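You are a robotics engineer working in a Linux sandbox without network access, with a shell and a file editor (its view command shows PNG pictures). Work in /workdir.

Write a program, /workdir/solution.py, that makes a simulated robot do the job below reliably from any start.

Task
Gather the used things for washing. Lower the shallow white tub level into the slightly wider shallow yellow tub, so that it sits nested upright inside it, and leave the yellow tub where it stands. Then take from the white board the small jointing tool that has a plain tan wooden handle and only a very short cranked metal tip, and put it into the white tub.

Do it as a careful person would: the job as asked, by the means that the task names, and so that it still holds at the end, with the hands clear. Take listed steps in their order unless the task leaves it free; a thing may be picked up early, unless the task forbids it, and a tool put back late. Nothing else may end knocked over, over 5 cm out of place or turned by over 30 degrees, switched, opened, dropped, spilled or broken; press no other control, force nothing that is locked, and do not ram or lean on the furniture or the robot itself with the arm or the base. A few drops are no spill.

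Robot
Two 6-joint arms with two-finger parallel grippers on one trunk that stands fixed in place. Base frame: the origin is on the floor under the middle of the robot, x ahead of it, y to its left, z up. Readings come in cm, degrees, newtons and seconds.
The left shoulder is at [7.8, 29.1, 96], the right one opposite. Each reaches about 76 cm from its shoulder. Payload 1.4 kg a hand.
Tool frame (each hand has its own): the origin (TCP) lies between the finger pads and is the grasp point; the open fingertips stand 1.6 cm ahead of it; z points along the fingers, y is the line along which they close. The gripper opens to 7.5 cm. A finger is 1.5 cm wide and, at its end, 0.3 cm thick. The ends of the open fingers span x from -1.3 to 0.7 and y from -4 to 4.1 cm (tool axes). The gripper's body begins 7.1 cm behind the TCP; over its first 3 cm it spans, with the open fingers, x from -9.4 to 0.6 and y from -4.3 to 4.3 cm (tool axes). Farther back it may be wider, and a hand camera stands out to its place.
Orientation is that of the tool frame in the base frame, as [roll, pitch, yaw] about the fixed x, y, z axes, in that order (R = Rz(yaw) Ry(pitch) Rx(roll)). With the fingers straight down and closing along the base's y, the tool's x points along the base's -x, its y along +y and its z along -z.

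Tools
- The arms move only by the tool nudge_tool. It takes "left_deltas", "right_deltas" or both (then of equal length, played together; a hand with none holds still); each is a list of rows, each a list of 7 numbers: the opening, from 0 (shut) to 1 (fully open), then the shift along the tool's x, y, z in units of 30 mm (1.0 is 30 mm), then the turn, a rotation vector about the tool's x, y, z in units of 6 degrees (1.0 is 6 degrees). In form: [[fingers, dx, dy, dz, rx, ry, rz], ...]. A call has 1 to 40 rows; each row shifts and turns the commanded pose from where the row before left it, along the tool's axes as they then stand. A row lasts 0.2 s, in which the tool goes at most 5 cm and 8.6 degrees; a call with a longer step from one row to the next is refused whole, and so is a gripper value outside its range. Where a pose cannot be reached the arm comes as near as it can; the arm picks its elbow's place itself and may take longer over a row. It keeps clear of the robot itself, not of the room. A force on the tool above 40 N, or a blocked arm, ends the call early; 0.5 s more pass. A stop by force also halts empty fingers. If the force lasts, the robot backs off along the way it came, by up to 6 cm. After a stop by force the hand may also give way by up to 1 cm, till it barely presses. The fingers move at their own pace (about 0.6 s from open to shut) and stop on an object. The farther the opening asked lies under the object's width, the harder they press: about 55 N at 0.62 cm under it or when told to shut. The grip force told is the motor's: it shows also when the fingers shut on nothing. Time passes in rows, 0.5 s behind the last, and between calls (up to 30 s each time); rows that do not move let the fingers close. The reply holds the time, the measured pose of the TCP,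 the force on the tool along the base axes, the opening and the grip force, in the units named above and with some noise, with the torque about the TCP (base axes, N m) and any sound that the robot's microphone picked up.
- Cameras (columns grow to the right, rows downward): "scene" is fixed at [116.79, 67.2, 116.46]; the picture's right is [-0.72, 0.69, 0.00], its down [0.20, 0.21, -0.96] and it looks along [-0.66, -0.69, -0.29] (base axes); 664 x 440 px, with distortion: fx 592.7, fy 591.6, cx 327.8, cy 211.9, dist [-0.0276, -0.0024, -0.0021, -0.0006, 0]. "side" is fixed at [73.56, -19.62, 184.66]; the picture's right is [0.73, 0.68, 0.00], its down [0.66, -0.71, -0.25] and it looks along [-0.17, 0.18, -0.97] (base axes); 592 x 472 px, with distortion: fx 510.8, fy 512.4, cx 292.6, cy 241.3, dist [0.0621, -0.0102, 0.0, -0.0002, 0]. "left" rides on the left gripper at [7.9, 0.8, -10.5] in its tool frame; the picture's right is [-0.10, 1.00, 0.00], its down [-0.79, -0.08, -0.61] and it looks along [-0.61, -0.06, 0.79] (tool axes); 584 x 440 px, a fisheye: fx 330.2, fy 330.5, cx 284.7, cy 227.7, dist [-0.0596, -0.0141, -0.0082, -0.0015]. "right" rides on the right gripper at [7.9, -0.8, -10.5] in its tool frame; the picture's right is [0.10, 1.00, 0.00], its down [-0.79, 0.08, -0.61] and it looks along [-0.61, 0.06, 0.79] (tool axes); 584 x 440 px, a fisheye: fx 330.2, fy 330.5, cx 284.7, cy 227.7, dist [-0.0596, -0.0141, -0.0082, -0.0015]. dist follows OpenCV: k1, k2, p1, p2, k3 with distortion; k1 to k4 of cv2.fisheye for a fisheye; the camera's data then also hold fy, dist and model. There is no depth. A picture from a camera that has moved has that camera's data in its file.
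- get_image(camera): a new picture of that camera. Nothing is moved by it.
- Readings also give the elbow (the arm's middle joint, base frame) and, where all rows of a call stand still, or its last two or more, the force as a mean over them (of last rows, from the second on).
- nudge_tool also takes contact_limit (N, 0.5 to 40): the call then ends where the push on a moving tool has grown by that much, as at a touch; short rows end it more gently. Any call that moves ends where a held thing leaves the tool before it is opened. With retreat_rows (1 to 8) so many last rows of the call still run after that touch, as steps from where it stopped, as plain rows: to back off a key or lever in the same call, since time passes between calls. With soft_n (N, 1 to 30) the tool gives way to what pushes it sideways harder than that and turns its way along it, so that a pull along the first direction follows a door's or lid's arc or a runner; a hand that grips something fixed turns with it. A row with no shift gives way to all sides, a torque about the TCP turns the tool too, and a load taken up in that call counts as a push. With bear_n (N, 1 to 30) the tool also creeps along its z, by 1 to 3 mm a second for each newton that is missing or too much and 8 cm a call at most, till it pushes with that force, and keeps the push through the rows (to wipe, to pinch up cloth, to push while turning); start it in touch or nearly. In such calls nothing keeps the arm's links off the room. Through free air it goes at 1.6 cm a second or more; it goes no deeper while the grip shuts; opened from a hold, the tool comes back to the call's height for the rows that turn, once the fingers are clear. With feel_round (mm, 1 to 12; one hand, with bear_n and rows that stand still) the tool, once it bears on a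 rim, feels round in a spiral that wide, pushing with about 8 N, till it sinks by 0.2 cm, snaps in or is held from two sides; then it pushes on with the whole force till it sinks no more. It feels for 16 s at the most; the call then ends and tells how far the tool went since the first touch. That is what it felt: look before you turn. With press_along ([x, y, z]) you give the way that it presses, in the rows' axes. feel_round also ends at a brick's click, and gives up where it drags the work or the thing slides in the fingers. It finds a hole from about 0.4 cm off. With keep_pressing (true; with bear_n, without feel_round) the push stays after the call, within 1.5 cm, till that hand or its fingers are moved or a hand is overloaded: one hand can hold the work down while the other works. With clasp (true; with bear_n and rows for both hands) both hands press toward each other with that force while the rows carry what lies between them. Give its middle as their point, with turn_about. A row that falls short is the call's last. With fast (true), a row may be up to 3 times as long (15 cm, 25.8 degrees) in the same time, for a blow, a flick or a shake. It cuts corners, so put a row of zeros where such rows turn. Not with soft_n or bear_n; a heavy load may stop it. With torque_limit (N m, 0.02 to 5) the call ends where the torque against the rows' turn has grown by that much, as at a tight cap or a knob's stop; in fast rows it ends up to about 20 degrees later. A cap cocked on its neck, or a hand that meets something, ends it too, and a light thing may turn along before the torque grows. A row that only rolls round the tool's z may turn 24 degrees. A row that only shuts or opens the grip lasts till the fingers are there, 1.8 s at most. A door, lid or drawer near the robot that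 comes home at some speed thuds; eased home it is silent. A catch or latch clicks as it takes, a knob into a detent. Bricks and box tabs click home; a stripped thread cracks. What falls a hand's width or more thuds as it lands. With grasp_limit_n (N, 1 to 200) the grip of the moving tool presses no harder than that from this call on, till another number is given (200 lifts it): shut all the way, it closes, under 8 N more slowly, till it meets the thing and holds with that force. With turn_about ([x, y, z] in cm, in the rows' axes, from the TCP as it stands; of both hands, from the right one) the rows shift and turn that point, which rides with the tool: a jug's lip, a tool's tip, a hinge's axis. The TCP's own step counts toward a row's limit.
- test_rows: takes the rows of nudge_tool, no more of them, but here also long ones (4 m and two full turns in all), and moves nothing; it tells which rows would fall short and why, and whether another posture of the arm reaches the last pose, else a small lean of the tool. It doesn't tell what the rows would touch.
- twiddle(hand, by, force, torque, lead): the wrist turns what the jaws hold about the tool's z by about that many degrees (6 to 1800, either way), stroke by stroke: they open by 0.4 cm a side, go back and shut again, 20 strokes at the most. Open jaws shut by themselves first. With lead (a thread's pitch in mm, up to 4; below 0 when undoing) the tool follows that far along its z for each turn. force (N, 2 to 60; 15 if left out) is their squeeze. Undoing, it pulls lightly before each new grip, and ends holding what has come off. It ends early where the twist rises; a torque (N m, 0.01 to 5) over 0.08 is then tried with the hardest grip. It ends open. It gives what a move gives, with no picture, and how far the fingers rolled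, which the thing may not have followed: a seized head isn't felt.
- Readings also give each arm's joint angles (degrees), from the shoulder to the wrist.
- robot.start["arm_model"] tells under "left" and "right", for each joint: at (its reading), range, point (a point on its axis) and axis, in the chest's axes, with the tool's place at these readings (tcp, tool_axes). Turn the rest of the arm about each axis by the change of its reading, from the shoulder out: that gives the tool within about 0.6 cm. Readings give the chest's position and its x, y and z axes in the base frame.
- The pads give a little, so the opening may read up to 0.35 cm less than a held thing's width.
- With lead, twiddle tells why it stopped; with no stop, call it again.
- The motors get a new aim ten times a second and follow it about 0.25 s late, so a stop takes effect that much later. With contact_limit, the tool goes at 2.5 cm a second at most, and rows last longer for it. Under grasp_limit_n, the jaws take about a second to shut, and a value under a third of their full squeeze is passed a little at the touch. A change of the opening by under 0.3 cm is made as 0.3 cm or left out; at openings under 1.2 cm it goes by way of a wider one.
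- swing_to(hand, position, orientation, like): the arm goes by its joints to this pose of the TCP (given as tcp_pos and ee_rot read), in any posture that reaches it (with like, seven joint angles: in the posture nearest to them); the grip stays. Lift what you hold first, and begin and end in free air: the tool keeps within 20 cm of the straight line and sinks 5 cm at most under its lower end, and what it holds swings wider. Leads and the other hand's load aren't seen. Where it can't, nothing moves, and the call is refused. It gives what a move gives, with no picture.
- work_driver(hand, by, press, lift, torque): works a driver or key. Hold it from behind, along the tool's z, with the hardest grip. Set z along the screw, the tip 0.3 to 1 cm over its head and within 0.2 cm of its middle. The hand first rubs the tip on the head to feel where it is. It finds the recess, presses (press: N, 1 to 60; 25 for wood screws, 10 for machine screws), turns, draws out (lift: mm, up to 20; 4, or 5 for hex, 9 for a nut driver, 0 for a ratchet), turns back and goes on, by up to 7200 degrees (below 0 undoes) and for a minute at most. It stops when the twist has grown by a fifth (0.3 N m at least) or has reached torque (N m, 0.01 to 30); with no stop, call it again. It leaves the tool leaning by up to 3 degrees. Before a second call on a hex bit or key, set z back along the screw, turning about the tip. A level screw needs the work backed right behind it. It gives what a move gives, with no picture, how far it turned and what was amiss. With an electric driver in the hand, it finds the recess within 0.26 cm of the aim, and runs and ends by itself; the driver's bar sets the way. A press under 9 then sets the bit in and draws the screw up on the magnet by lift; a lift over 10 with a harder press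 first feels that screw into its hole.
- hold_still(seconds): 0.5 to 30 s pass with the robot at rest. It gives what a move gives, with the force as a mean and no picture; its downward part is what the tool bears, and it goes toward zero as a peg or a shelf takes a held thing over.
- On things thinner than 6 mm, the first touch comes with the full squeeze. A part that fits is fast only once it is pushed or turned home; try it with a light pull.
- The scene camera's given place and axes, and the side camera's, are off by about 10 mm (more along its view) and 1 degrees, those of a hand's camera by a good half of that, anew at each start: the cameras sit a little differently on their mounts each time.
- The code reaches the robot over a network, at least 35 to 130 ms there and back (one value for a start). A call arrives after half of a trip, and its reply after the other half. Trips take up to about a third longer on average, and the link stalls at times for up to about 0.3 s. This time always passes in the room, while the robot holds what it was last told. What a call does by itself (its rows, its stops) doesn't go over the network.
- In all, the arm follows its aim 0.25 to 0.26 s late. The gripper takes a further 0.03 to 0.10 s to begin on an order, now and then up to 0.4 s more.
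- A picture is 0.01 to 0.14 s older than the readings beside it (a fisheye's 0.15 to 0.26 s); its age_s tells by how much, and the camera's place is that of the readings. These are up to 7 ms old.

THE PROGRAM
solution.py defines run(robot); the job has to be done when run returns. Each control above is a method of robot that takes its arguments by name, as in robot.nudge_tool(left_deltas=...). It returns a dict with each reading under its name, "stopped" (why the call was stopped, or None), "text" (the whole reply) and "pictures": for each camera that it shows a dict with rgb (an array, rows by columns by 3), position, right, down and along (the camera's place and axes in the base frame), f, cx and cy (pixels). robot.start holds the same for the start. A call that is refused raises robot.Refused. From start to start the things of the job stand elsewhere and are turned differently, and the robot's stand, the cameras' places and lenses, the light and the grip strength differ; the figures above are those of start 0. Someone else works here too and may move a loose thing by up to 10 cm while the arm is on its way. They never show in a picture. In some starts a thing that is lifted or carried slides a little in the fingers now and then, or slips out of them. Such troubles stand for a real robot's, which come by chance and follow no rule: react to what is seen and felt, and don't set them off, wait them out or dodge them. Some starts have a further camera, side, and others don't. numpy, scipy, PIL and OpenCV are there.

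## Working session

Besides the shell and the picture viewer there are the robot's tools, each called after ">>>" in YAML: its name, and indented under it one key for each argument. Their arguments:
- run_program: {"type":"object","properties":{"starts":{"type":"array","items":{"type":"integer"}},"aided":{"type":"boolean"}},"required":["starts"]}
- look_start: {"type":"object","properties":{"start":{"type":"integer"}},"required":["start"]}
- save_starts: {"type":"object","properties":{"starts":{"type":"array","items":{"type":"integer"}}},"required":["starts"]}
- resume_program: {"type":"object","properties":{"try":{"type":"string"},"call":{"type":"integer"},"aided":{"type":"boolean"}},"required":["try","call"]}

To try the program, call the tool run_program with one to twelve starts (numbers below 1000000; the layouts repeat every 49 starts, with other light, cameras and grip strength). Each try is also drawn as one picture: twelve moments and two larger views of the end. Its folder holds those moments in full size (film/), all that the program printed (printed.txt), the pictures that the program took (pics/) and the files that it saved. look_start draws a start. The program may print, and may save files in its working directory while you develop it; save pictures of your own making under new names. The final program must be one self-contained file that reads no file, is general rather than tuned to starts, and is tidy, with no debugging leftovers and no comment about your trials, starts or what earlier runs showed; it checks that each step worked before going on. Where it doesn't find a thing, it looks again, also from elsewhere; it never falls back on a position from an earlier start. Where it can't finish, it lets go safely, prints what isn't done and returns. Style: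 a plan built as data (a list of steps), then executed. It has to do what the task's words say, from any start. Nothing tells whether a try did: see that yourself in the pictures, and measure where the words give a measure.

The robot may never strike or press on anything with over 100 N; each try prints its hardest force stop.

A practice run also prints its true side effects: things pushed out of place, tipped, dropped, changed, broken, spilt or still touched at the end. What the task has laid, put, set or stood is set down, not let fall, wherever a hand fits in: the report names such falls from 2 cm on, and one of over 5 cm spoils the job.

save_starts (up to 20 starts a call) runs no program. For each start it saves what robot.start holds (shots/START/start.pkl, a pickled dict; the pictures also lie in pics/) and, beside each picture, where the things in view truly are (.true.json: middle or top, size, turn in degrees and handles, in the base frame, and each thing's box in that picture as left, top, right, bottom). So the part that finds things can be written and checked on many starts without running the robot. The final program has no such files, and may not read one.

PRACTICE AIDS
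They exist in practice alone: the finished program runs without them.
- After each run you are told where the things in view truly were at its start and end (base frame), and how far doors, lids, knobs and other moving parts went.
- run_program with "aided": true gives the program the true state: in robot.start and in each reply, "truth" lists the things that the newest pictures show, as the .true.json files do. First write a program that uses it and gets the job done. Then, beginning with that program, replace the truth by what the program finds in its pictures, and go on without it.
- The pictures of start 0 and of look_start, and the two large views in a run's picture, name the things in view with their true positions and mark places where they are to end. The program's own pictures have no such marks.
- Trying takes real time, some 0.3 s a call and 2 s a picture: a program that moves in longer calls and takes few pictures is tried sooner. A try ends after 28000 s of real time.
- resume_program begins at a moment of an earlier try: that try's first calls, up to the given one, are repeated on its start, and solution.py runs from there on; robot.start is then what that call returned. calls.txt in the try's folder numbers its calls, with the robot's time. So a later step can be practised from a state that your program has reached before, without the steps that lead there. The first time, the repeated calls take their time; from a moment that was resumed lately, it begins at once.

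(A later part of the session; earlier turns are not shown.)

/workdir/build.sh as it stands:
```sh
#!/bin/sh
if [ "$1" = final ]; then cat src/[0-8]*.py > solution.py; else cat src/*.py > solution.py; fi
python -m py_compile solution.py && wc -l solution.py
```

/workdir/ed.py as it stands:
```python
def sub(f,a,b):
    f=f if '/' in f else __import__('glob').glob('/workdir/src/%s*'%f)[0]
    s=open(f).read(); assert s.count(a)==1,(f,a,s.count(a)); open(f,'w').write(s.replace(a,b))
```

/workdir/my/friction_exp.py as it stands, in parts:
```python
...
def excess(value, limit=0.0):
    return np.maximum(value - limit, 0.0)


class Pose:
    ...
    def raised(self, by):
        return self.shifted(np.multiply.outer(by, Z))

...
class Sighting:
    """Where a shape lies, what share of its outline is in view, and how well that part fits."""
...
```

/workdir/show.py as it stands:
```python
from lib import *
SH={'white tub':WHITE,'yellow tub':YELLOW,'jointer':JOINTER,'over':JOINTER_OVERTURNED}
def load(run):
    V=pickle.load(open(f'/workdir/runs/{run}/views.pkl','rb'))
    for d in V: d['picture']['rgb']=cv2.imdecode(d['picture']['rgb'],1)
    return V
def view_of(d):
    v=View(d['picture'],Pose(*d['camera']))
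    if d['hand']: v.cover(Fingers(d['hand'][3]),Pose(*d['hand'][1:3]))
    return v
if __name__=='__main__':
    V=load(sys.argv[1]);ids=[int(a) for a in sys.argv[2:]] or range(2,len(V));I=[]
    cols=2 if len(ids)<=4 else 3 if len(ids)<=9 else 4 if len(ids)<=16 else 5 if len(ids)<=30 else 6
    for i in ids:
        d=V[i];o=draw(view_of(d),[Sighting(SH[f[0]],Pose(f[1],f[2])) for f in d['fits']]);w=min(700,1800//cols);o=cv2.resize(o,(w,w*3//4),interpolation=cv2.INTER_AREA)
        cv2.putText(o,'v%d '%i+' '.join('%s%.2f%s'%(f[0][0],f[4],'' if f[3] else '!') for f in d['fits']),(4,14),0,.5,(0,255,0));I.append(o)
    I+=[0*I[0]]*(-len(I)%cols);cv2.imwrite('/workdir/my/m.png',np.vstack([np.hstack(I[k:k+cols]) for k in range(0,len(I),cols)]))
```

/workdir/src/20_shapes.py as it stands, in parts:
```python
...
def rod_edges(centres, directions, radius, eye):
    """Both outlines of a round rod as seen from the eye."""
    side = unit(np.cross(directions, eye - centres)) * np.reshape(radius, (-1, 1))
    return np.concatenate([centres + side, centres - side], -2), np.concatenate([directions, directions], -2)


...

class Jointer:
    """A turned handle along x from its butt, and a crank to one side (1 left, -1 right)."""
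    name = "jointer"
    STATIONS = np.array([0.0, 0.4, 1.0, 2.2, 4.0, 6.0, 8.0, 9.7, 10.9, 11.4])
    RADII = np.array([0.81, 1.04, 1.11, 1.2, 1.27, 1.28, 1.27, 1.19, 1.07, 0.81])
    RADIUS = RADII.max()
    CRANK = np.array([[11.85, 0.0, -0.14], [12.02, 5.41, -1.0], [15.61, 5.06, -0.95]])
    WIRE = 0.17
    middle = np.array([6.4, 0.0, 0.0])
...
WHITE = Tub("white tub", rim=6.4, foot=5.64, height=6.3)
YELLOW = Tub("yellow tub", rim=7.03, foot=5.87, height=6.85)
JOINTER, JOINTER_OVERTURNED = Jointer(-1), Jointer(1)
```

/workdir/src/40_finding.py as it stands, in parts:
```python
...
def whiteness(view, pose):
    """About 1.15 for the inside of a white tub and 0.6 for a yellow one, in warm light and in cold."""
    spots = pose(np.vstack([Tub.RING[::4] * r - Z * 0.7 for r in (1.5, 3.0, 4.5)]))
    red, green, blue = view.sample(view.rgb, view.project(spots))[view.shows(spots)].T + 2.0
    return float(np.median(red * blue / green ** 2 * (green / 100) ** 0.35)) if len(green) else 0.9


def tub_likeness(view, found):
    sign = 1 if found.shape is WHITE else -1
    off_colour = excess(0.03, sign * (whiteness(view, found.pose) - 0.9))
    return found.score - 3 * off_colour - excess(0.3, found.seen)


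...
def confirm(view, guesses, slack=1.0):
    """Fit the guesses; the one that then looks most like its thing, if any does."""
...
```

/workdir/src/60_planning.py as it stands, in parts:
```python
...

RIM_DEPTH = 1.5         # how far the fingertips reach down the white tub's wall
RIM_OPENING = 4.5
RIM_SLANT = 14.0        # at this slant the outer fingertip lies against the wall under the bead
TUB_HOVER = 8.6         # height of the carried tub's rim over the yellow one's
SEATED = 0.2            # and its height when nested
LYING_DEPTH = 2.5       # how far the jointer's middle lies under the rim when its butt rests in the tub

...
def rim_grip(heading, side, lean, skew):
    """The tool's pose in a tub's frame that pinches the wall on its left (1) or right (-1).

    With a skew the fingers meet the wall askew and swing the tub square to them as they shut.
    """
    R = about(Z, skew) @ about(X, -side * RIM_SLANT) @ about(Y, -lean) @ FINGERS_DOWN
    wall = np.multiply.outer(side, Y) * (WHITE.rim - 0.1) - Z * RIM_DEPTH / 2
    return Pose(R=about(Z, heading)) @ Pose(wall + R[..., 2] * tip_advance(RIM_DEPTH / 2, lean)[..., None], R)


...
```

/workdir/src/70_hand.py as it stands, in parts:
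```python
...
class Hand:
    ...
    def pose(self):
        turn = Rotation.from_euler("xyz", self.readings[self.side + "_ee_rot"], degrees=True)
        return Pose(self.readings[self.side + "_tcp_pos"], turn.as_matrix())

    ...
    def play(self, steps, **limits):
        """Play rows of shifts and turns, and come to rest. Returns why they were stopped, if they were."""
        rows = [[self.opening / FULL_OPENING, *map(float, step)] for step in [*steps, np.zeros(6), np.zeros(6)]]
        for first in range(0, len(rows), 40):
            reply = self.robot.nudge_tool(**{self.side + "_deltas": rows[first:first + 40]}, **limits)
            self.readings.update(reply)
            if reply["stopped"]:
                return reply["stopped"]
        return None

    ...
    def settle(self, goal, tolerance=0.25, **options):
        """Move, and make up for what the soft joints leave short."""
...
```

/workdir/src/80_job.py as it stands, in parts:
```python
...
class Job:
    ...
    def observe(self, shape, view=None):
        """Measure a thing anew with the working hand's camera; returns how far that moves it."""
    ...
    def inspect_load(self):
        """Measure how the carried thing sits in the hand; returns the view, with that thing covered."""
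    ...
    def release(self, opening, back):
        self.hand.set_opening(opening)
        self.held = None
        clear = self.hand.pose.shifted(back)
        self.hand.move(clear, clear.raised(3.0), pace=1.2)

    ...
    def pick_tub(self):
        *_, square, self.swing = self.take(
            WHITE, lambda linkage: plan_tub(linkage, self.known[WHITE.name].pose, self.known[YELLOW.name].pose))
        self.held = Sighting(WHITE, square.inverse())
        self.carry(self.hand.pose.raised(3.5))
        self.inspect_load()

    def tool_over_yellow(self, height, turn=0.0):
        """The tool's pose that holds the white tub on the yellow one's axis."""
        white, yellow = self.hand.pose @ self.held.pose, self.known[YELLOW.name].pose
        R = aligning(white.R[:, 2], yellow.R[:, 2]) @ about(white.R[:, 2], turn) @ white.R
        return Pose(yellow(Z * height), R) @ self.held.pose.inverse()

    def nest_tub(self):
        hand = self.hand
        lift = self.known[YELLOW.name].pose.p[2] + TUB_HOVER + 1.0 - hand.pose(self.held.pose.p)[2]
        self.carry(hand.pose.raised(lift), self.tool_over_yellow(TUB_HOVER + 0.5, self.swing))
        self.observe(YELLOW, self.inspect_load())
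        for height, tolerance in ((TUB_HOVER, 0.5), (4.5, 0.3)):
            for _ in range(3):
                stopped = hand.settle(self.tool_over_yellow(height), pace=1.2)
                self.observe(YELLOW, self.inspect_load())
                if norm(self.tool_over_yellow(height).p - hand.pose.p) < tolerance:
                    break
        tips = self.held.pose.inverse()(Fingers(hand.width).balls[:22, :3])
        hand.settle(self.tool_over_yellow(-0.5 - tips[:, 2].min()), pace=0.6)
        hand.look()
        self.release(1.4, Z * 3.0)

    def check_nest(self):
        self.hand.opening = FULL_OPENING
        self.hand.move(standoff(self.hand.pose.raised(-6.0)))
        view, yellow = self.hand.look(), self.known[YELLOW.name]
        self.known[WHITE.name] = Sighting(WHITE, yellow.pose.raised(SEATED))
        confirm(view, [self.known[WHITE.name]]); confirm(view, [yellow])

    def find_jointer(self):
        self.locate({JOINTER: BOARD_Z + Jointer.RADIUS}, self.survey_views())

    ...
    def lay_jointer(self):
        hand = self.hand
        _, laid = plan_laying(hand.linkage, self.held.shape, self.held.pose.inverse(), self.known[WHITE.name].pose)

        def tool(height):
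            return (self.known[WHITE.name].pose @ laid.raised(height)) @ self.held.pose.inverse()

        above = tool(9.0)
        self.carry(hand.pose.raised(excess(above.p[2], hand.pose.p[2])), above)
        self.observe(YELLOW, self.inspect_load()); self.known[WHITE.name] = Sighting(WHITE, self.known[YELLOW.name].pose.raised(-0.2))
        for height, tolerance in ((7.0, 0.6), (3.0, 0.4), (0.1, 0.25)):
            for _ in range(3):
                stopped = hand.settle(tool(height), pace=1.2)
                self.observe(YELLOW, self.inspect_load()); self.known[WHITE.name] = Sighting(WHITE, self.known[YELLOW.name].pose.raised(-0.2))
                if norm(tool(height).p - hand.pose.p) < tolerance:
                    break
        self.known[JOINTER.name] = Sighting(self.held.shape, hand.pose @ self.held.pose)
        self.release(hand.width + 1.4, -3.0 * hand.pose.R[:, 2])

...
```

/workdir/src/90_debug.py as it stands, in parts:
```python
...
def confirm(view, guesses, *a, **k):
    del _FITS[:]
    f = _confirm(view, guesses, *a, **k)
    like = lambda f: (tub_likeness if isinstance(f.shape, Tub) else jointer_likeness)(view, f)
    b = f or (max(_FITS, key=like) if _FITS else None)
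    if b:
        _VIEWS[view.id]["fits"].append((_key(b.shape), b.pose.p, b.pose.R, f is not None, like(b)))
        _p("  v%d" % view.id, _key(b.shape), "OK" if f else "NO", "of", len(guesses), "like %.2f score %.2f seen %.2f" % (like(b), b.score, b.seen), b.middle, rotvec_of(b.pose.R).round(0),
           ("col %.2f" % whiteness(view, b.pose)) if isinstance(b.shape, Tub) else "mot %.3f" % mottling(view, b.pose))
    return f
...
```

>>> run_program:
  starts: [4,9]
  aided: true

```text
start 4: the program ran to its end; ended at 168 s after 123 calls; force stops 0; side effects: none; picture: runs/011_start4/film.png
truly, at the start (base frame, cm): adhesive tub middle [62.2, 16.4, 79.4], turned 58.0 degrees; mortar tub middle [44.3, -7.6, 79.7], turned 36.0 degrees; short jointer middle [63.0, -32.3, 79.2], turned 22.0 degrees
truly, at the end (base frame, cm): adhesive tub middle [64.0, 10.5, 79.4], turned 74.0 degrees; mortar tub middle [44.3, -7.6, 79.7], turned 36.0 degrees; short jointer middle [63.0, -32.3, 79.2], turned 22.0 degrees; tan rag middle [70.7, -8.9, 76.5], its own corners [[78.9, -4.2, 76.9], [64.7, -7.3, 76.3], [66.3, -17.0, 76.7], [69.2, -3.0, 76.3]], 62% lying open; safety drawer middle [67.4, 5.9, 63.4], slid to 0.0 (shut 0.0, open 33.0); bucket trowel middle [89.7, -19.5, 81.6], turned 116.0 degrees; flat jointer middle [79.8, -29.4, 79.3], turned -39.0 degrees; pointing jointer middle [67.8, -42.6, 79.2], turned -14.0 degrees
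truly, parts that move: safety drawer slides from 0 (shut) to 330 (open) mm: 0 at the start, 0 to 0 on the way, 0 at the end
2.5 14 shut w 0.5 sc 0.69 tilt 1.7 tips r [5.32 6.1 ] z [-2.31 -2.48] true [([62.4, 16.6, 79.6], 2)]
2.5 14 lift w 0.5 sc 0.64 tilt 1.7 tips r [5.33 6.11] z [-2.32 -2.49] true [([62.3, 16.6, 83.2], 2)]
2.5 14 carry w 0.5 sc 0.72 tilt 1.1 tips r [5.33 6.11] z [-2.32 -2.48] true [([62.2, 16.2, 83.8], 1)]
2.5 7.5 shut w 0.64 sc 0.75 tilt 0.8 tips r [5.41 6.34] z [-2.31 -2.44] true [([62.9, 16.5, 79.5], 1)]
2.5 7.5 lift w 0.62 sc 0.68 tilt 3.4 tips r [5.33 6.23] z [-2.28 -2.45] true [([62.8, 16.7, 82.7], 4)]
2.5 7.5 carry w 0.62 sc 0.71 tilt 4.4 tips r [5.32 6.22] z [-2.25 -2.43] true [([62.5, 6.1, 88.1], 5)]
2.0 11 shut w 0.62 sc 0.76 tilt 0.5 tips r [5.5 6.4] z [-1.37 -1.56] true [([63.3, 14.8, 79.5], 1)]
2.0 11 lift w 0.62 sc 0.72 tilt 2.7 tips r [5.45 6.35] z [-1.36 -1.57] true [([62.9, 15.0, 82.4], 3)]
2.0 11 carry w 0.62 sc 0.70 tilt 3.5 tips r [5.46 6.35] z [-1.34 -1.56] true [([63.0, 5.1, 88.3], 4)]
1.5 14 shut w 0.56 sc 0.62 tilt 0.6 tips r [6.53 5.7 ] z [-0.87 -0.67] true [([63.3, 12.9, 79.5], 0)]
1.5 14 lift w 0.0 sc 0.73 tilt 0.7 tips r [5.79 5.5 ] z [2.71 2.78] true [([63.1, 12.5, 79.4], 0)]
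1.5 14 carry w 0.0 sc 0.34 tilt 14.0 tips r [7.88 7.6 ] z [6.25 6.32] true [([63.1, 12.5, 79.4], 0)]
1.5 7.5 shut w 0.62 sc 0.73 tilt 0.7 tips r [5.61 6.53] z [-1.13 -1.26] true [([64.2, 13.0, 79.5], 1)]
1.5 7.5 lift w 0.56 sc 0.72 tilt 8.8 tips r [5.51 6.34] z [-1.08 -1.31] true [([63.8, 13.5, 82.0], 9)]
1.5 7.5 carry w 0.56 sc 0.70 tilt 9.1 tips r [5.52 6.35] z [-1.06 -1.3 ] true [([64.0, 5.9, 88.1], 9)]
3.2 11 shut w 0.5 sc 0.61 tilt 1.0 tips r [6.07 5.28] z [-3.01 -2.87] true [([63.8, 11.2, 79.5], 1)]
3.2 11 lift w 0.5 sc 0.63 tilt 0.7 tips r [6.05 5.27] z [-3.05 -2.91] true [([63.7, 11.2, 83.2], 1)]
3.2 11 carry w 0.5 sc 0.60 tilt 0.7 tips r [6.06 5.28] z [-3.05 -2.9 ] true [([63.5, 7.1, 88.5], 0)]
cpu 22 views 40

start 9: the program ran to its end; ended at 186 s after 149 calls; force stops 0; side effects: none; picture: runs/011_start9/film.png
truly, at the start (base frame, cm): adhesive tub middle [62.4, 21.1, 79.4], turned 34.0 degrees; mortar tub middle [44.8, 4.0, 79.7], turned 153.0 degrees; short jointer middle [63.0, -25.2, 79.2], turned 22.0 degrees
truly, at the end (base frame, cm): adhesive tub middle [63.8, 16.4, 79.4], turned 27.0 degrees; mortar tub middle [44.8, 4.0, 79.7], turned 153.0 degrees; short jointer middle [63.0, -25.2, 79.2], turned 22.0 degrees; tan rag middle [70.7, -1.9, 76.5], its own corners [[78.9, 2.9, 76.9], [64.7, -0.2, 76.3], [66.3, -10.0, 76.7], [69.2, 4.1, 76.3]], 62% lying open; safety drawer middle [67.4, 13.0, 63.4], slid to 0.0 (shut 0.0, open 33.0); bucket trowel middle [89.7, -12.4, 81.6], turned 116.0 degrees; flat jointer middle [79.8, -22.3, 79.3], turned -39.0 degrees; pointing jointer middle [67.8, -35.5, 79.2], turned -14.0 degrees
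truly, parts that move: safety drawer slides from 0 (shut) to 330 (open) mm: 0 at the start, 0 to 0 on the way, 0 at the end
2.5 14 shut w 0.49 sc 0.74 tilt 2.5 tips r [5.39 6.17] z [-2.16 -2.32] true [([62.6, 21.1, 79.7], 3)]
2.5 14 lift w 0.49 sc 0.74 tilt 2.7 tips r [5.4  6.17] z [-2.14 -2.3 ] true [([62.3, 21.1, 83.4], 3)]
2.5 14 carry w 0.49 sc 0.74 tilt 2.2 tips r [5.4  6.17] z [-2.15 -2.31] true [([62.3, 21.1, 83.5], 2)]
2.5 7.5 shut w 0.55 sc 0.68 tilt 0.9 tips r [6.26 5.42] z [-2.41 -2.29] true [([62.3, 20.7, 79.5], 1)]
2.5 7.5 lift w 0.53 sc 0.65 tilt 3.5 tips r [6.14 5.33] z [-2.41 -2.25] true [([62.0, 20.7, 82.8], 4)]
2.5 7.5 carry w 0.52 sc 0.63 tilt 3.9 tips r [6.13 5.33] z [-2.38 -2.22] true [([61.1, 11.7, 87.5], 4)]
2.0 11 shut w 0.44 sc 0.74 tilt 0.2 tips r [6.25 5.52] z [-1.72 -1.58] true [([62.8, 19.6, 79.4], 0)]
2.0 11 lift w 0.43 sc 0.66 tilt 1.7 tips r [6.2  5.49] z [-1.72 -1.55] true [([62.6, 19.6, 83.1], 2)]
2.0 11 carry w 0.43 sc 0.64 tilt 2.7 tips r [6.18 5.46] z [-1.61 -1.45] true [([60.6, 14.9, 86.3], 4)]
1.5 14 shut w 0.42 sc 0.68 tilt 0.1 tips r [6.21 5.51] z [-1.52 -1.34] true [([62.9, 18.6, 79.4], 0)]
1.5 14 lift w 0.42 sc 0.65 tilt 0.8 tips r [6.2 5.5] z [-1.52 -1.34] true [([62.8, 18.6, 83.1], 1)]
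1.5 14 carry w 0.42 sc 0.62 tilt 1.8 tips r [6.2 5.5] z [-1.52 -1.33] true [([61.0, 13.9, 86.7], 3)]
1.5 7.5 shut w 0.44 sc 0.66 tilt 0.3 tips r [6.41 5.68] z [-1.04 -0.93] true [([63.4, 18.0, 79.5], 1)]
1.5 7.5 lift w 0.39 sc 0.68 tilt 8.2 tips r [6.24 5.57] z [-1.14 -0.95] true [([63.0, 17.5, 82.3], 9)]
1.5 7.5 carry w 0.39 sc 0.71 tilt 9.9 tips r [6.25 5.59] z [-1.2 -1. ] true [([60.7, 13.7, 84.8], 10)]
3.2 11 shut w 0.39 sc 0.69 tilt 1.2 tips r [5.99 5.31] z [-2.96 -2.84] true [([63.5, 16.9, 79.5], 1)]
3.2 11 lift w 0.39 sc 0.67 tilt 1.3 tips r [5.99 5.31] z [-2.97 -2.85] true [([63.3, 16.9, 83.1], 1)]
3.2 11 carry w 0.39 sc 0.67 tilt 1.8 tips r [6.   5.32] z [-2.95 -2.83] true [([60.8, 12.6, 84.7], 6)]
cpu 23 views 50
```

```bash
cd /workdir; sed -n 7,200p runs/011_start4/debug.txt | cut -c1-230 | head -110
```

```text
===== 2.5 14
  plan 3.0 [-0.7 58.   7.4  1.6 30.8]
  plan 0.1 [  0.3  29.5   0.3   2.  -43.6]
  #4 t13 l n12 [58.35 24.91 92.3 ] w 7.5 g 0.1 F [-2.3, 0.8, -0.2]  
      err [-0.15  0.34  0.36] 0.7 margins 5.5 46
  v3 white tub OK of 1 like 0.81 score 0.81 seen 1.00 [62.47 16.24 82.96] [ 0. -2.  0.] col 1.18
  #6 t16 l n7 [62.2  23.3  85.34] w 4.51 g 0.1 F [-5.5, 0.0, 0.6]  
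      err [ 0.15 -0.11  0.07] 0.4 margins 5.1 57
  v4 white tub OK of 1 like 0.80 score 0.80 seen 0.93 [62.33 16.2  82.89] [-0. -2.  0.] col 1.29
  #8 t18 l n4 [61.92 22.36 81.84] w 4.51 g 0.1 F [0.7, 0.4, 2.2]  
      err [-0.02 -0.22 -0.12] 0.3 margins 6.1 64
  v5 white tub OK of 1 like 0.71 score 0.71 seen 0.91 [62.22 16.18 82.92] [-0. -3. -0.] col 1.24
  #10 t20 l n2 [61.92 22.39 81.77] w 0.5 g 51.3 F [-3.0, -0.4, 1.3]  
  #12 t22 l n3 [61.86 22.39 85.52] w 0.5 g 51.1 F [3.1, 0.0, -2.4]  
      err [-0.06  0.   -0.25] 0.8 margins 5.1 57
  #14 t28 l n20 [61.7  22.3  86.05] w 0.5 g 50.6 F [0.6, -0.4, 0.2]  
      err [-0.22 -0.09  0.28] 0.9 margins 5.1 57
  #16 t30 l n5 [62.11 22.24 81.77] w 0.5 g 51.2 F [0.9, -0.8, 2.4]  
      err [ 0.19 -0.15  0.  ] 0.5 margins 6.0 64
  #17 t32 l n2 [62.05 22.21 81.52] w 2.52 g 0.0 F [-1.3, -1.5, 1.9]  
  #18 t35 l n9 [62.17 22.03 88.38] w 2.52 g 0.0 F [-1.0, 0.3, -2.6]  
      err [ 0.12 -0.18 -0.14] 0.5 margins 4.3 52
===== 2.5 7.5
  plan 2.6 [-0.5 58.   5.9  7.2 30.8]
  plan 0.1 [  0.6  29.2   0.2  -2.4 -43.7]
  #19 t37 l n4 [59.04 23.51 92.29] w 7.5 g 0.1 F [4.5, -0.2, 0.4]  
      err [ 0.39  0.02 -0.08] 0.8 margins 5.7 48
  v9 white tub OK of 1 like 0.69 score 0.69 seen 1.00 [62.8  16.04 82.91] [-2. -4. -0.] col 1.29
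  #21 t40 l n8 [62.71 22.92 84.95] w 4.51 g 0.1 F [-7.2, 1.3, 0.4]  
      err [-0.25  0.05 -0.16] 0.8 margins 4.6 57
  #22 t41 l n1 [63.07 22.87 84.99] w 4.51 g 0.0 F [3.8, 0.2, -0.9]  
      err [ 0.11 -0.   -0.12] 0.4 margins 4.6 57
  v10 white tub OK of 1 like 0.81 score 0.81 seen 0.95 [62.76 16.   83.02] [-0. -2.  0.] col 1.31
  #24 t43 l n4 [63.09 22.21 82.14] w 4.51 g 0.0 F [-5.5, 1.0, 0.3]  
      err [ 0.24 -0.14  0.02] 0.6 margins 4.5 58
  #25 t45 l n1 [62.88 22.45 82.03] w 4.51 g 0.0 F [6.0, 0.6, -1.1]  
      err [ 0.03  0.1  -0.09] 0.2 margins 4.5 58
  v11 white tub OK of 1 like 0.74 score 0.74 seen 0.89 [62.62 15.95 83.06] [-1. -3. -0.] col 1.23
  #27 t47 l n2 [62.85 22.4  82.08] w 0.64 g 50.9 F [-0.6, -0.2, 1.9]  
  #29 t49 l n3 [62.74 22.41 85.64] w 0.62 g 51.4 F [-0.7, -0.5, -2.8]  
      err [-0.11  0.01 -0.44] 0.2 margins 3.5 50
  #31 t52 l n21 [62.65 11.4  91.01] w 0.62 g 51.5 F [-4.0, 1.3, -0.7]  ["left hand out of reach, approached as far as the arm can: row 10 (row 10: the arm can't take that pose from this posture; short by 0.9 cm and 0.0 degrees)"]
      err [ -0.2  -11.     4.93] 0.7 margins 3.5 50
  #33 t57 l n16 [63.01 20.99 81.92] w 0.62 g 50.6 F [5.8, -1.7, 1.9]  
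      err [ 0.16 -1.41 -0.16] 2.7 margins 4.4 58
  #34 t59 l n2 [62.71 21.69 81.41] w 2.52 g 0.0 F [2.5, -0.3, 0.1]  
  #35 t61 l n8 [62.93 21.66 88.65] w 2.52 g 0.1 F [-0.3, 0.4, -2.4]  
      err [ 0.22 -0.03  0.24] 0.7 margins 2.9 46
===== 2.0 11
  plan 2.3 [-0.5 58.   3.5  7.9 30.7]
  plan 0.1 [  0.4  29.2   0.2  -0.8 -43.2]
  #36 t63 l n4 [58.82 23.73 92.67] w 7.5 g 0.2 F [5.9, -1.4, 0.8]  
      err [ 0.13  0.11 -0.22] 1.0 margins 5.7 48
  v15 white tub OK of 1 like 0.78 score 0.78 seen 1.00 [63.33 14.98 83.11] [ 0. -2.  0.] col 1.25
  #38 t66 l n8 [63.   21.92 85.83] w 4.51 g 0.1 F [-7.2, 1.3, -1.5]  
      err [-0.1  -0.11 -0.13] 0.3 margins 3.5 51
  v16 white tub OK of 1 like 0.84 score 0.84 seen 0.96 [63.08 14.62 82.91] [-0. -2.  0.] col 1.25
  #40 t69 l n4 [62.96 20.84 82.71] w 4.51 g 0.1 F [1.0, 0.8, 2.0]  
      err [ 0.12 -0.2   0.22] 0.3 margins 4.5 58
  #41 t70 l n1 [62.61 21.13 82.18] w 4.51 g 0.0 F [-4.0, 0.5, 0.0]  
      err [-0.23  0.09 -0.31] 0.5 margins 4.5 58
  #42 t71 l n1 [62.86 20.91 82.72] w 4.51 g 0.1 F [-4.1, 0.9, -0.1]  
      err [ 0.02 -0.13  0.23] 0.2 margins 4.5 58
  v17 white tub OK of 1 like 0.77 score 0.77 seen 0.91 [62.98 14.64 82.99] [-1. -3. -0.] col 1.22
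  #44 t73 l n2 [63.06 20.86 82.87] w 0.62 g 51.2 F [-2.7, 0.4, 0.5]  
  #46 t76 l n3 [62.74 20.87 86.18] w 0.62 g 50.8 F [0.5, 0.1, -3.2]  
      err [-0.32  0.01 -0.69] 0.9 margins 3.5 51
  #48 t79 l n21 [62.89 10.71 91.94] w 0.62 g 51.3 F [-6.3, 2.7, -1.7]  ["left hand out of reach, approached as far as the arm can: row 10 (row 10: the arm can't take that pose from this posture; short by 1.8 cm and 0.0 degrees)"]
      err [ -0.17 -10.15   5.07] 0.7 margins 3.5 51
  #50 t84 l n15 [63.22 19.42 82.72] w 0.62 g 51.5 F [6.9, -1.8, 3.1]  
      err [ 0.16 -1.44 -0.15] 2.6 margins 4.4 58
  #51 t85 l n2 [63.22 20.16 82.55] w 2.52 g 0.3 F [0.6, -1.1, 2.1]  
  #52 t88 l n8 [63.12 20.17 89.22] w 2.52 g 0.0 F [0.5, -0.3, -0.8]  
      err [-0.1   0.01 -0.33] 0.5 margins 2.6 46
===== 1.5 14
  plan 1.8 [-0.4 55.2  2.   7.2 30.6]
  plan 0.1 [ -0.4  29.5  -0.3 -30.  -43.6]
  #53 t91 l n8 [55.5   9.8  92.45] w 7.5 g 0.1 F [3.9, -2.1, 0.0]  
      err [ 0.2   0.02 -0.73] 0.8 margins 5.8 49
  v21 white tub OK of 1 like 0.70 score 0.70 seen 1.00 [63.38 12.72 83.24] [-1. -4. -0.] col 1.28
  #55 t94 l n8 [59.11  6.96 86.18] w 4.51 g 0.1 F [-5.9, 2.8, 0.3]  
      err [-0.17  0.38 -0.18] 0.6 margins 4.1 56
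  #56 t95 l n1 [59.3   6.52 86.37] w 4.51 g 0.0 F [-4.3, 2.3, 0.2]  
      err [ 0.02 -0.06  0.01] 0.4 margins 4.1 56
  v22 white tub OK of 1 like 0.75 score 0.75 seen 0.88 [63.27 12.54 83.24] [-0. -2. -0.] col 1.25
  #58 t97 l n3 [59.71  6.88 83.33] w 4.51 g 0.0 F [-5.2, 1.7, 0.6]  
      err [ 0.12 -0.28  0.11] 0.6 margins 3.9 57
  #59 t98 l n1 [59.52  7.36 83.05] w 4.51 g 0.1 F [-2.1, 1.3, -0.1]  
      err [-0.07  0.2  -0.17] 0.4 margins 3.9 57
  #60 t99 l n1 [59.63  7.11 83.18] w 4.51 g 0.0 F [-1.0, 0.6, 0.3]  
      err [ 0.04 -0.05 -0.04] 0.2 margins 3.9 57
  v23 white tub OK of 1 like 0.67 score 0.67 seen 0.93 [63.27 12.69 83.25] [-1. -3. -0.] col 1.18
  #62 t102 l n2 [59.84  7.09 83.48] w 0.56 g 50.6 F [3.4, -1.7, 0.3]  
  #64 t104 l n3 [59.89  7.19 87.28] w 0.0 g 36.8 F [0.5, 0.4, -2.5] stopped in row 5 (left hand): the held thing left the tool; the commanded pose is now the measured one ['stopped in row 5 (left hand): the held thing left the too
      err [ 0.05  0.1  -0.2 ] 0.1 margins 2.9 49
  #66 t106 l n20 [59.62  4.29 92.03] w 0.0 g 36.9 F [-4.1, 3.0, 0.1]  ["left hand out of reach, approached as far as the arm can: row 5 (row 5: the arm can't take that pose from this posture; short by 0.5 cm and 0.0 degrees)"]
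      err [-0.22 -2.8   4.55] 0.8 margins 2.9 49
  #68 t110 l n10 [60.43  6.33 84.8 ] w 0.0 g 37.0 F [5.5, -4.4, 2.2]  
      err [ 0.59 -0.76  1.32] 2.7 margins 3.9 56
  #69 t112 l n2 [60.47  6.22 84.78] w 2.49 g 0.2 F [4.1, -2.0, 0.6]  
  #70 t114 l n6 [60.25  6.52 90.96] w 2.49 g 0.1 F [-10.6, 5.3, -1.5]  
      err [-0.22  0.3  -0.82] 1.4 margins 1.8 42
===== 1.5 7.5
  plan 1.8 [-0.6 55.   1.6  6.4 30.4]
  plan 0.1 [  0.9  31.6   0.1  -0.7 -43.9]
  #71 t117 l n8 [58.75 20.5  92.21] w 7.45 g 0.1 F [5.7, -1.5, 1.2]  
      err [-0.12  0.53 -1.25] 2.1 margins 5.8 50
  v27 white tub OK of 1 like 0.79 score 0.79 seen 1.00 [64.04 12.65 83.19] [-0. -2.  0.] col 1.19
  #73 t120 l n8 [63.65 19.61 86.52] w 4.45 g 0.0 F [-6.6, 0.5, -0.1]  
      err [ 0.05  0.11 -0.01] 0.3 margins 3.4 52
```

```bash
cd /workdir; python - <<'E'
from ed import sub
sub('60','RIM_DEPTH = 1.5 ','RIM_DEPTH = 2.5 ')
sub('60','RIM_SLANT = 14.0','RIM_SLANT = 12.0')
sub('60','''(WHITE.rim - 0.1) - Z''','''(WHITE.rim - 0.25) - Z''')
sub('70','''            if reply["stopped"]:
                return reply["stopped"]
''','''            if reply["stopped"] or "out of reach" in reply["text"]:
                return reply["stopped"] or "the arm can't reach that far"
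''')
sub('40','''if len(green) else 0.9''','''if len(green) > 8 else None''')
sub('40','''    sign = 1 if found.shape is WHITE else -1
    off_colour = excess(0.03, sign * (whiteness(view, found.pose) - 0.9))
''','''    sign, colour = -1 if found.shape is YELLOW else 1, whiteness(view, found.pose)
    off_colour = 0.0 if colour is None else excess(0.03, sign * (colour - 0.9))
''')
sub('90','''("col %.2f" % whiteness(view, b.pose))''','''("col %.2f" % (whiteness(view, b.pose) or -1))''')
sub('20','''class Jointer:''','''class Nest(Tub):
    """One tub seated in another, in the inner one's frame."""

    def __init__(self, name, inner, outer, seated):
        super().__init__(name, inner.rim, inner.foot, inner.height)
        self.outer, self.drop = outer, Z * seated

    def outline(self, eye):
        lip, along = rod_edges(self.RING * self.rim - Z * self.BEAD, self.ROUND, self.BEAD, eye)
        points, directions = self.outer.outline(eye + self.drop)
        outside = (points[:, 2] < -0.6) | (np.hypot(points[:, 0], points[:, 1]) > self.outer.rim + 0.08)
        inside = slice(len(self.RING), None)
        return np.vstack([lip[inside], points[outside] - self.drop]), np.vstack([along[inside], directions[outside]])


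class Jointer:''')
sub('20','''JOINTER, JOINTER_OVERTURNED =''','''SEATED = 0.1            # height of the white tub's rim over the yellow one's when nested
NEST = Nest("nested tubs", WHITE, YELLOW, SEATED)
JOINTER, JOINTER_OVERTURNED =''')
sub('60','''SEATED = 0.2            # and its height when nested
''','')
s=open('src/80_job.py').read()
s=s.replace("hand.settle(self.tool_over_yellow(-0.5 - tips[:, 2].min()), pace=0.6)","hand.settle(self.tool_over_yellow(1.0), pace=0.6)").replace("(4.5, 0.3)","(5.2, 0.3)")
s=s.replace("self.release(1.4, Z * 3.0)","self.release(1.4, Z * 4.0)")
s=s.replace('''        self.known[WHITE.name] = Sighting(WHITE, yellow.pose.raised(SEATED))
        confirm(view, [self.known[WHITE.name]]); confirm(view, [yellow])
''','''        self.known[NEST.name] = Sighting(NEST, yellow.pose.raised(SEATED))
        self.observe(NEST, view)
''')
s=s.replace('''        self.observe(YELLOW, self.inspect_load()); self.known[WHITE.name] = Sighting(WHITE, self.known[YELLOW.name].pose.raised(-0.2))''','''        self.observe(NEST, self.inspect_load())''')
a=s.index("    def find_jointer");s=s[:a]+s[a:].replace("WHITE.name","NEST.name")
open('src/80_job.py','w').write(s)
sub('./show.py',"'jointer':JOINTER,","'jointer':JOINTER,'nested tubs':NEST,")
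E
./build.sh
```

```text
1098 solution.py
```

>>> run_program:
  starts: [4,9,12]

```text
start 4: the program ran to its end; ended at 57 s after 31 calls; force stops 0; side effects: none; picture: runs/012_start4/film.png
truly, at the start (base frame, cm): adhesive tub middle [62.2, 16.4, 79.4], turned 58.0 degrees; mortar tub middle [44.3, -7.6, 79.7], turned 36.0 degrees; short jointer middle [63.0, -32.3, 79.2], turned 22.0 degrees
truly, at the end (base frame, cm): adhesive tub middle [44.2, -7.6, 80.8], turned 36.0 degrees; mortar tub middle [44.1, -7.7, 79.7], turned 37.0 degrees; short jointer middle [63.0, -32.3, 79.2], turned 22.0 degrees; flat jointer middle [79.8, -29.4, 79.3], turned -39.0 degrees; tongue trowel middle [80.0, -39.8, 79.9], turned 14.0 degrees; pointing jointer middle [67.8, -42.6, 79.2], turned -14.0 degrees; notched spreader middle [89.8, -31.2, 78.5], turned 62.0 degrees; bucket trowel middle [89.7, -19.5, 81.6], turned 116.0 degrees; tan rag middle [70.7, -8.9, 76.5], its own corners [[78.9, -4.2, 76.9], [64.7, -7.3, 76.3], [66.3, -17.0, 76.7], [69.2, -3.0, 76.3]], 62% lying open; finishing trowel middle [72.1, -59.2, 80.3], turned -166.0 degrees; long jointer middle [100.5, -13.7, 81.0], turned 173.0 degrees; filler paddle middle [109.3, -8.7, 80.9], turned 155.0 degrees; paint paddle middle [115.1, -11.1, 80.2], turned -129.0 degrees
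truly, parts that move: safety drawer slides from 0 (shut) to 330 (open) mm: 0 at the start, 0 to 0 on the way, 0 at the end
Not done: pick up the jointer: the jointer isn't in sight where it was
cpu 12 views 14

start 9: the program ran to its end; ended at 59 s after 36 calls; force stops 0; side effects: none; picture: runs/012_start9/film.png
truly, at the start (base frame, cm): adhesive tub middle [62.4, 21.1, 79.4], turned 34.0 degrees; mortar tub middle [44.8, 4.0, 79.7], turned 153.0 degrees; short jointer middle [63.0, -25.2, 79.2], turned 22.0 degrees
truly, at the end (base frame, cm): adhesive tub middle [45.0, 3.8, 80.7], turned 17.0 degrees; mortar tub middle [44.9, 3.8, 79.7], turned 150.0 degrees; short jointer middle [63.0, -25.2, 79.2], turned 22.0 degrees; pointing jointer middle [67.8, -35.5, 79.2], turned -14.0 degrees; flat jointer middle [79.8, -22.3, 79.3], turned -39.0 degrees; tongue trowel middle [80.0, -32.8, 79.9], turned 14.0 degrees; tan rag middle [70.7, -1.9, 76.5], its own corners [[78.9, 2.9, 76.9], [64.7, -0.2, 76.3], [66.3, -10.0, 76.7], [69.2, 4.1, 76.3]], 62% lying open; notched spreader middle [89.8, -24.1, 78.5], turned 62.0 degrees; finishing trowel middle [72.1, -52.1, 80.3], turned -166.0 degrees; bucket trowel middle [89.7, -12.4, 81.6], turned 116.0 degrees; safety drawer middle [67.4, 13.0, 63.4], slid to 0.0 (shut 0.0, open 33.0)
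truly, parts that move: safety drawer slides from 0 (shut) to 330 (open) mm: 0 at the start, 0 to 0 on the way, 0 at the end
Not done: pick up the jointer: the jointer isn't in sight where it was
cpu 11 views 17

start 12: the program ran to its end; ended at 48 s after 33 calls; force stops 0; side effects: mortar tub was pushed out of place; adhesive tub is still touched; mortar tub is still touched; picture: runs/012_start12/film.png
truly, at the start (base frame, cm): adhesive tub middle [63.4, 11.9, 79.4], turned -65.0 degrees; mortar tub middle [49.6, -4.8, 79.7], turned 139.0 degrees; short jointer middle [63.0, -32.3, 79.2], turned 22.0 degrees
truly, at the end (base frame, cm): adhesive tub middle [49.2, 1.6, 89.3], turned -106.0 degrees; mortar tub middle [49.4, 1.8, 88.0], turned 133.0 degrees; short jointer middle [63.0, -32.3, 79.2], turned 22.0 degrees; tan rag middle [70.7, -8.9, 76.5], its own corners [[78.9, -4.2, 76.9], [64.7, -7.3, 76.3], [66.3, -17.0, 76.7], [69.2, -3.0, 76.3]], 62% lying open; safety drawer middle [67.4, 5.9, 63.4], slid to 0.0 (shut 0.0, open 33.0); flat jointer middle [79.8, -29.4, 79.3], turned -39.0 degrees; pointing jointer middle [67.8, -42.6, 79.2], turned -14.0 degrees
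truly, parts that move: safety drawer slides from 0 (shut) to 330 (open) mm: 0 at the start, 0 to 0 on the way, 0 at the end
Not done: see that it is nested: the nested tubs isn't in sight where it was
cpu 8 views 14
```

```bash
cd /workdir; for r in 012_start4 012_start12; do sed -n '/== lower/,$p' runs/$r/debug.txt | cut -c1-200; done; python show.py 012_start4 7 8 9 10 11 12 13 6 5; cp my/m.png my/m1.png;  python show.py 012_start12 10 11 12 13
```

```text
== lower it into the yellow tub
  #14 t29 l n18 [ 40.35 -10.31  92.19] w 0.48 g 50.6 F [-3.7, 6.0, -2.3]  
      err [-0.32 -0.02  0.11] 0.6 margins 4.2 41
  v7 white tub OK of 1 like 0.69 score 0.69 seen 0.84 [45.02 -6.35 92.17] [ -5.   3. -18.] col 1.21
      held [-0.08  6.07  0.81] [ -39. -144.   -6.]
  v7 yellow tub OK of 1 like 0.81 score 0.81 seen 0.35 [44.29 -8.56 83.47] [-3. -2.  0.] col -1.00
  #16 t31 l n3 [ 39.24 -12.25  91.36] w 0.48 g 51.3 F [-1.2, 1.6, -0.2]  
      err [-0.2  -0.12 -0.13] 0.6 margins 4.6 45
  #17 t33 l n2 [ 39.46 -12.11  91.63] w 0.48 g 50.5 F [-0.6, 0.7, -1.1]  
      err [0.02 0.02 0.14] 0.1 margins 4.6 45
  v8 white tub OK of 1 like 0.70 score 0.70 seen 0.84 [44.08 -8.13 92.17] [ -2.  -2. -18.] col 1.16
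      held [-0.08  6.06  0.84] [ -39. -143.   -6.]
  v8 yellow tub OK of 1 like 0.75 score 0.75 seen 0.34 [44.25 -8.41 83.79] [-2. -2.  0.] col -1.00
  #19 t35 l n4 [ 39.53 -12.23  88.2 ] w 0.48 g 51.0 F [-0.5, -0.6, 0.6]  
      err [ 0.06 -0.04 -0.18] 0.1 margins 5.6 51
  v9 white tub OK of 1 like 0.66 score 0.66 seen 0.84 [44.11 -8.24 88.82] [ -2.  -2. -18.] col 1.17
      held [-0.07  6.05  0.81] [ -39. -144.   -7.]
  v9 yellow tub OK of 1 like 0.84 score 0.84 seen 0.45 [44.04 -8.53 83.74] [-1. -2.  0.] col -1.00
  #21 t38 l n8 [ 39.39 -12.42  84.05] w 0.45 g 51.5 F [0.2, 0.7, 2.0]  
      err [-0.04  0.06 -0.01] 0.4 margins 6.2 57
  #23 t40 l n2 [ 39.58 -12.57  84.11] w 1.46 g 0.1 F [0.8, 0.5, 1.6]  
  #24 t43 l n9 [ 39.62 -12.57  91.23] w 1.46 g 0.1 F [-0.4, 1.2, -2.6]  
      err [0.04 0.   0.12] 0.2 margins 4.1 44
== see that it is nested
  #25 t44 l n3 [ 35.98 -11.01  95.74] w 7.48 g 0.1 F [1.4, 0.8, -1.1]  
      err [-0.05 -0.06  0.22] 0.4 margins 5.1 39
  v11 nested tubs OK of 1 like 0.53 score 0.53 seen 0.84 [43.83 -8.45 84.64] [-1.  1.  0.] col 1.23
== find the jointer
  #27 t49 l n16 [ 29.96  36.4  102.16] w 7.48 g 0.0 F [-2.8, -1.3, -2.4]  
      err [-0.2  -0.06  0.16] 0.9 margins 12.1 8
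  #28 t52 r n8 [ 43.5  -30.09  96.02] w 7.5 g 0.0 F [-4.6, -0.4, -2.5]  
      err [-0.51 -0.08  0.02] 1.0 margins 11.6 35
  v12 over OK of 6 like 0.50 score 0.55 seen 1.00 [ 87.75 -34.34  79.29] [  1.   7. 142.] mot 0.003
== pick up the jointer
  plan 116.5 [ 10.   44.  -38.   -0.3 132.7  40.   -4.    1.2   0.6]
  plan 13271.0 [  10.    44.    38.    -0.1 -180.    25.   -17.8   -3.    -4. ]
  #30 t57 r n14 [ 73.97 -30.86  91.45] w 7.5 g 0.1 F [-7.8, -0.3, 0.1] the arm can't reach that far ['right hand out of reach, approached as far as the arm can: row 12 (row 12: the arm is stretched; s
      err [-4.7   0.25  2.84] 7.8 margins -2.3 12
  v13 over NO of 1 like 0.26 score 0.27 seen 1.00 [ 90.23 -35.37  79.41] [ -3.  15. 140.] mot 0.013
  v13 jointer NO of 6 like 0.32 score 0.35 seen 1.00 [ 73.77 -36.87  78.92] [ -8.   8. -18.] mot 0.010
SETBACK the jointer isn't in sight where it was
== lower it into the yellow tub
  #19 t31 l n14 [52.29 -0.39 90.55] w 0.56 g 55.7 F [1.6, -0.3, -1.2]  
      err [ 0.03  0.12 -1.18] 1.2 margins 4.9 50
  v9 white tub OK of 1 like 0.70 score 0.70 seen 0.78 [48.75 -5.37 90.83] [  5.  -5. -37.] col 1.16
      held [-0.15 -6.1   0.43] [   3. -148.   16.]
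  v9 yellow tub OK of 1 like 0.74 score 0.74 seen 0.53 [49.73 -5.98 84.12] [-4. -3. -0.] col -1.00
  #21 t33 l n4 [52.95 -0.42 91.72] w 0.56 g 55.2 F [-5.8, 2.2, -1.3]  
      err [0.1  0.09 0.2 ] 0.8 margins 4.5 50
  v10 white tub OK of 1 like 0.70 score 0.70 seen 0.78 [49.38 -5.25 92.81] [ -2.  -4. -38.] col 1.11
      held [-0.15 -6.09  0.42] [   3. -148.   16.]
  v10 yellow tub OK of 1 like 0.79 score 0.79 seen 0.48 [49.9  -5.82 84.07] [-3. -1. -0.] col 0.25
  #23 t35 l n3 [53.44 -0.89 88.23] w 0.56 g 55.7 F [-1.9, 0.4, -0.4]  
      err [ 0.1  -0.19  0.15] 0.4 margins 4.2 51
  #24 t37 l n1 [53.28 -0.78 88.25] w 0.56 g 56.3 F [2.9, -1.6, -1.1]  
      err [-0.06 -0.08  0.17] 0.3 margins 4.2 51
  v11 white tub OK of 1 like 0.62 score 0.62 seen 0.78 [49.76 -5.62 89.46] [ -3.  -2. -38.] col 1.15
      held [-0.15 -6.09  0.42] [   3. -148.   16.]
  v11 yellow tub OK of 1 like 0.87 score 0.87 seen 0.53 [49.91 -5.7  84.12] [-3. -1. -0.] col -1.00
  #26 t40 l n10 [53.34 -1.02 84.29] w 0.56 g 55.0 F [-3.9, 2.3, 1.5]  
      err [-0.07 -0.22  0.36] 0.4 margins 5.1 59
  #27 t41 l n1 [53.54 -0.95 84.29] w 0.56 g 56.0 F [-7.9, 3.3, 1.8]  
      err [ 0.13 -0.15  0.36] 0.4 margins 5.1 59
  #28 t42 l n1 [53.62 -1.1  84.31] w 0.56 g 56.1 F [2.1, -0.4, 1.9]  
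      err [ 0.21 -0.3   0.38] 0.9 margins 5.1 59
  #30 t44 l n2 [53.54 -1.19 84.35] w 1.35 g 0.1 F [-1.5, 0.2, 2.1]  
  #31 t46 l n8 [53.19 -0.86 90.05] w 1.39 g 0.2 F [-0.5, -0.4, -3.4]  
      err [-0.35  0.33 -1.3 ] 1.8 margins 3.1 45
== see that it is nested
  #32 t48 l n3 [51.14  2.76 94.13] w 7.49 g 0.3 F [5.7, -3.7, -0.4]  
      err [ 0.01  0.06 -0.08] 0.5 margins 4.7 42
  v13 nested tubs NO of 1 like 0.01 score 0.15 seen 1.00 [50.17 -6.15 85.31] [-0. -2. -0.] col 0.88
  v13 nested tubs NO of 5 like 0.34 score 0.34 seen 0.93 [ 52.38 -21.93  85.7 ] [  1. -12.   0.] col 1.18
SETBACK the nested tubs isn't in sight where it was
```

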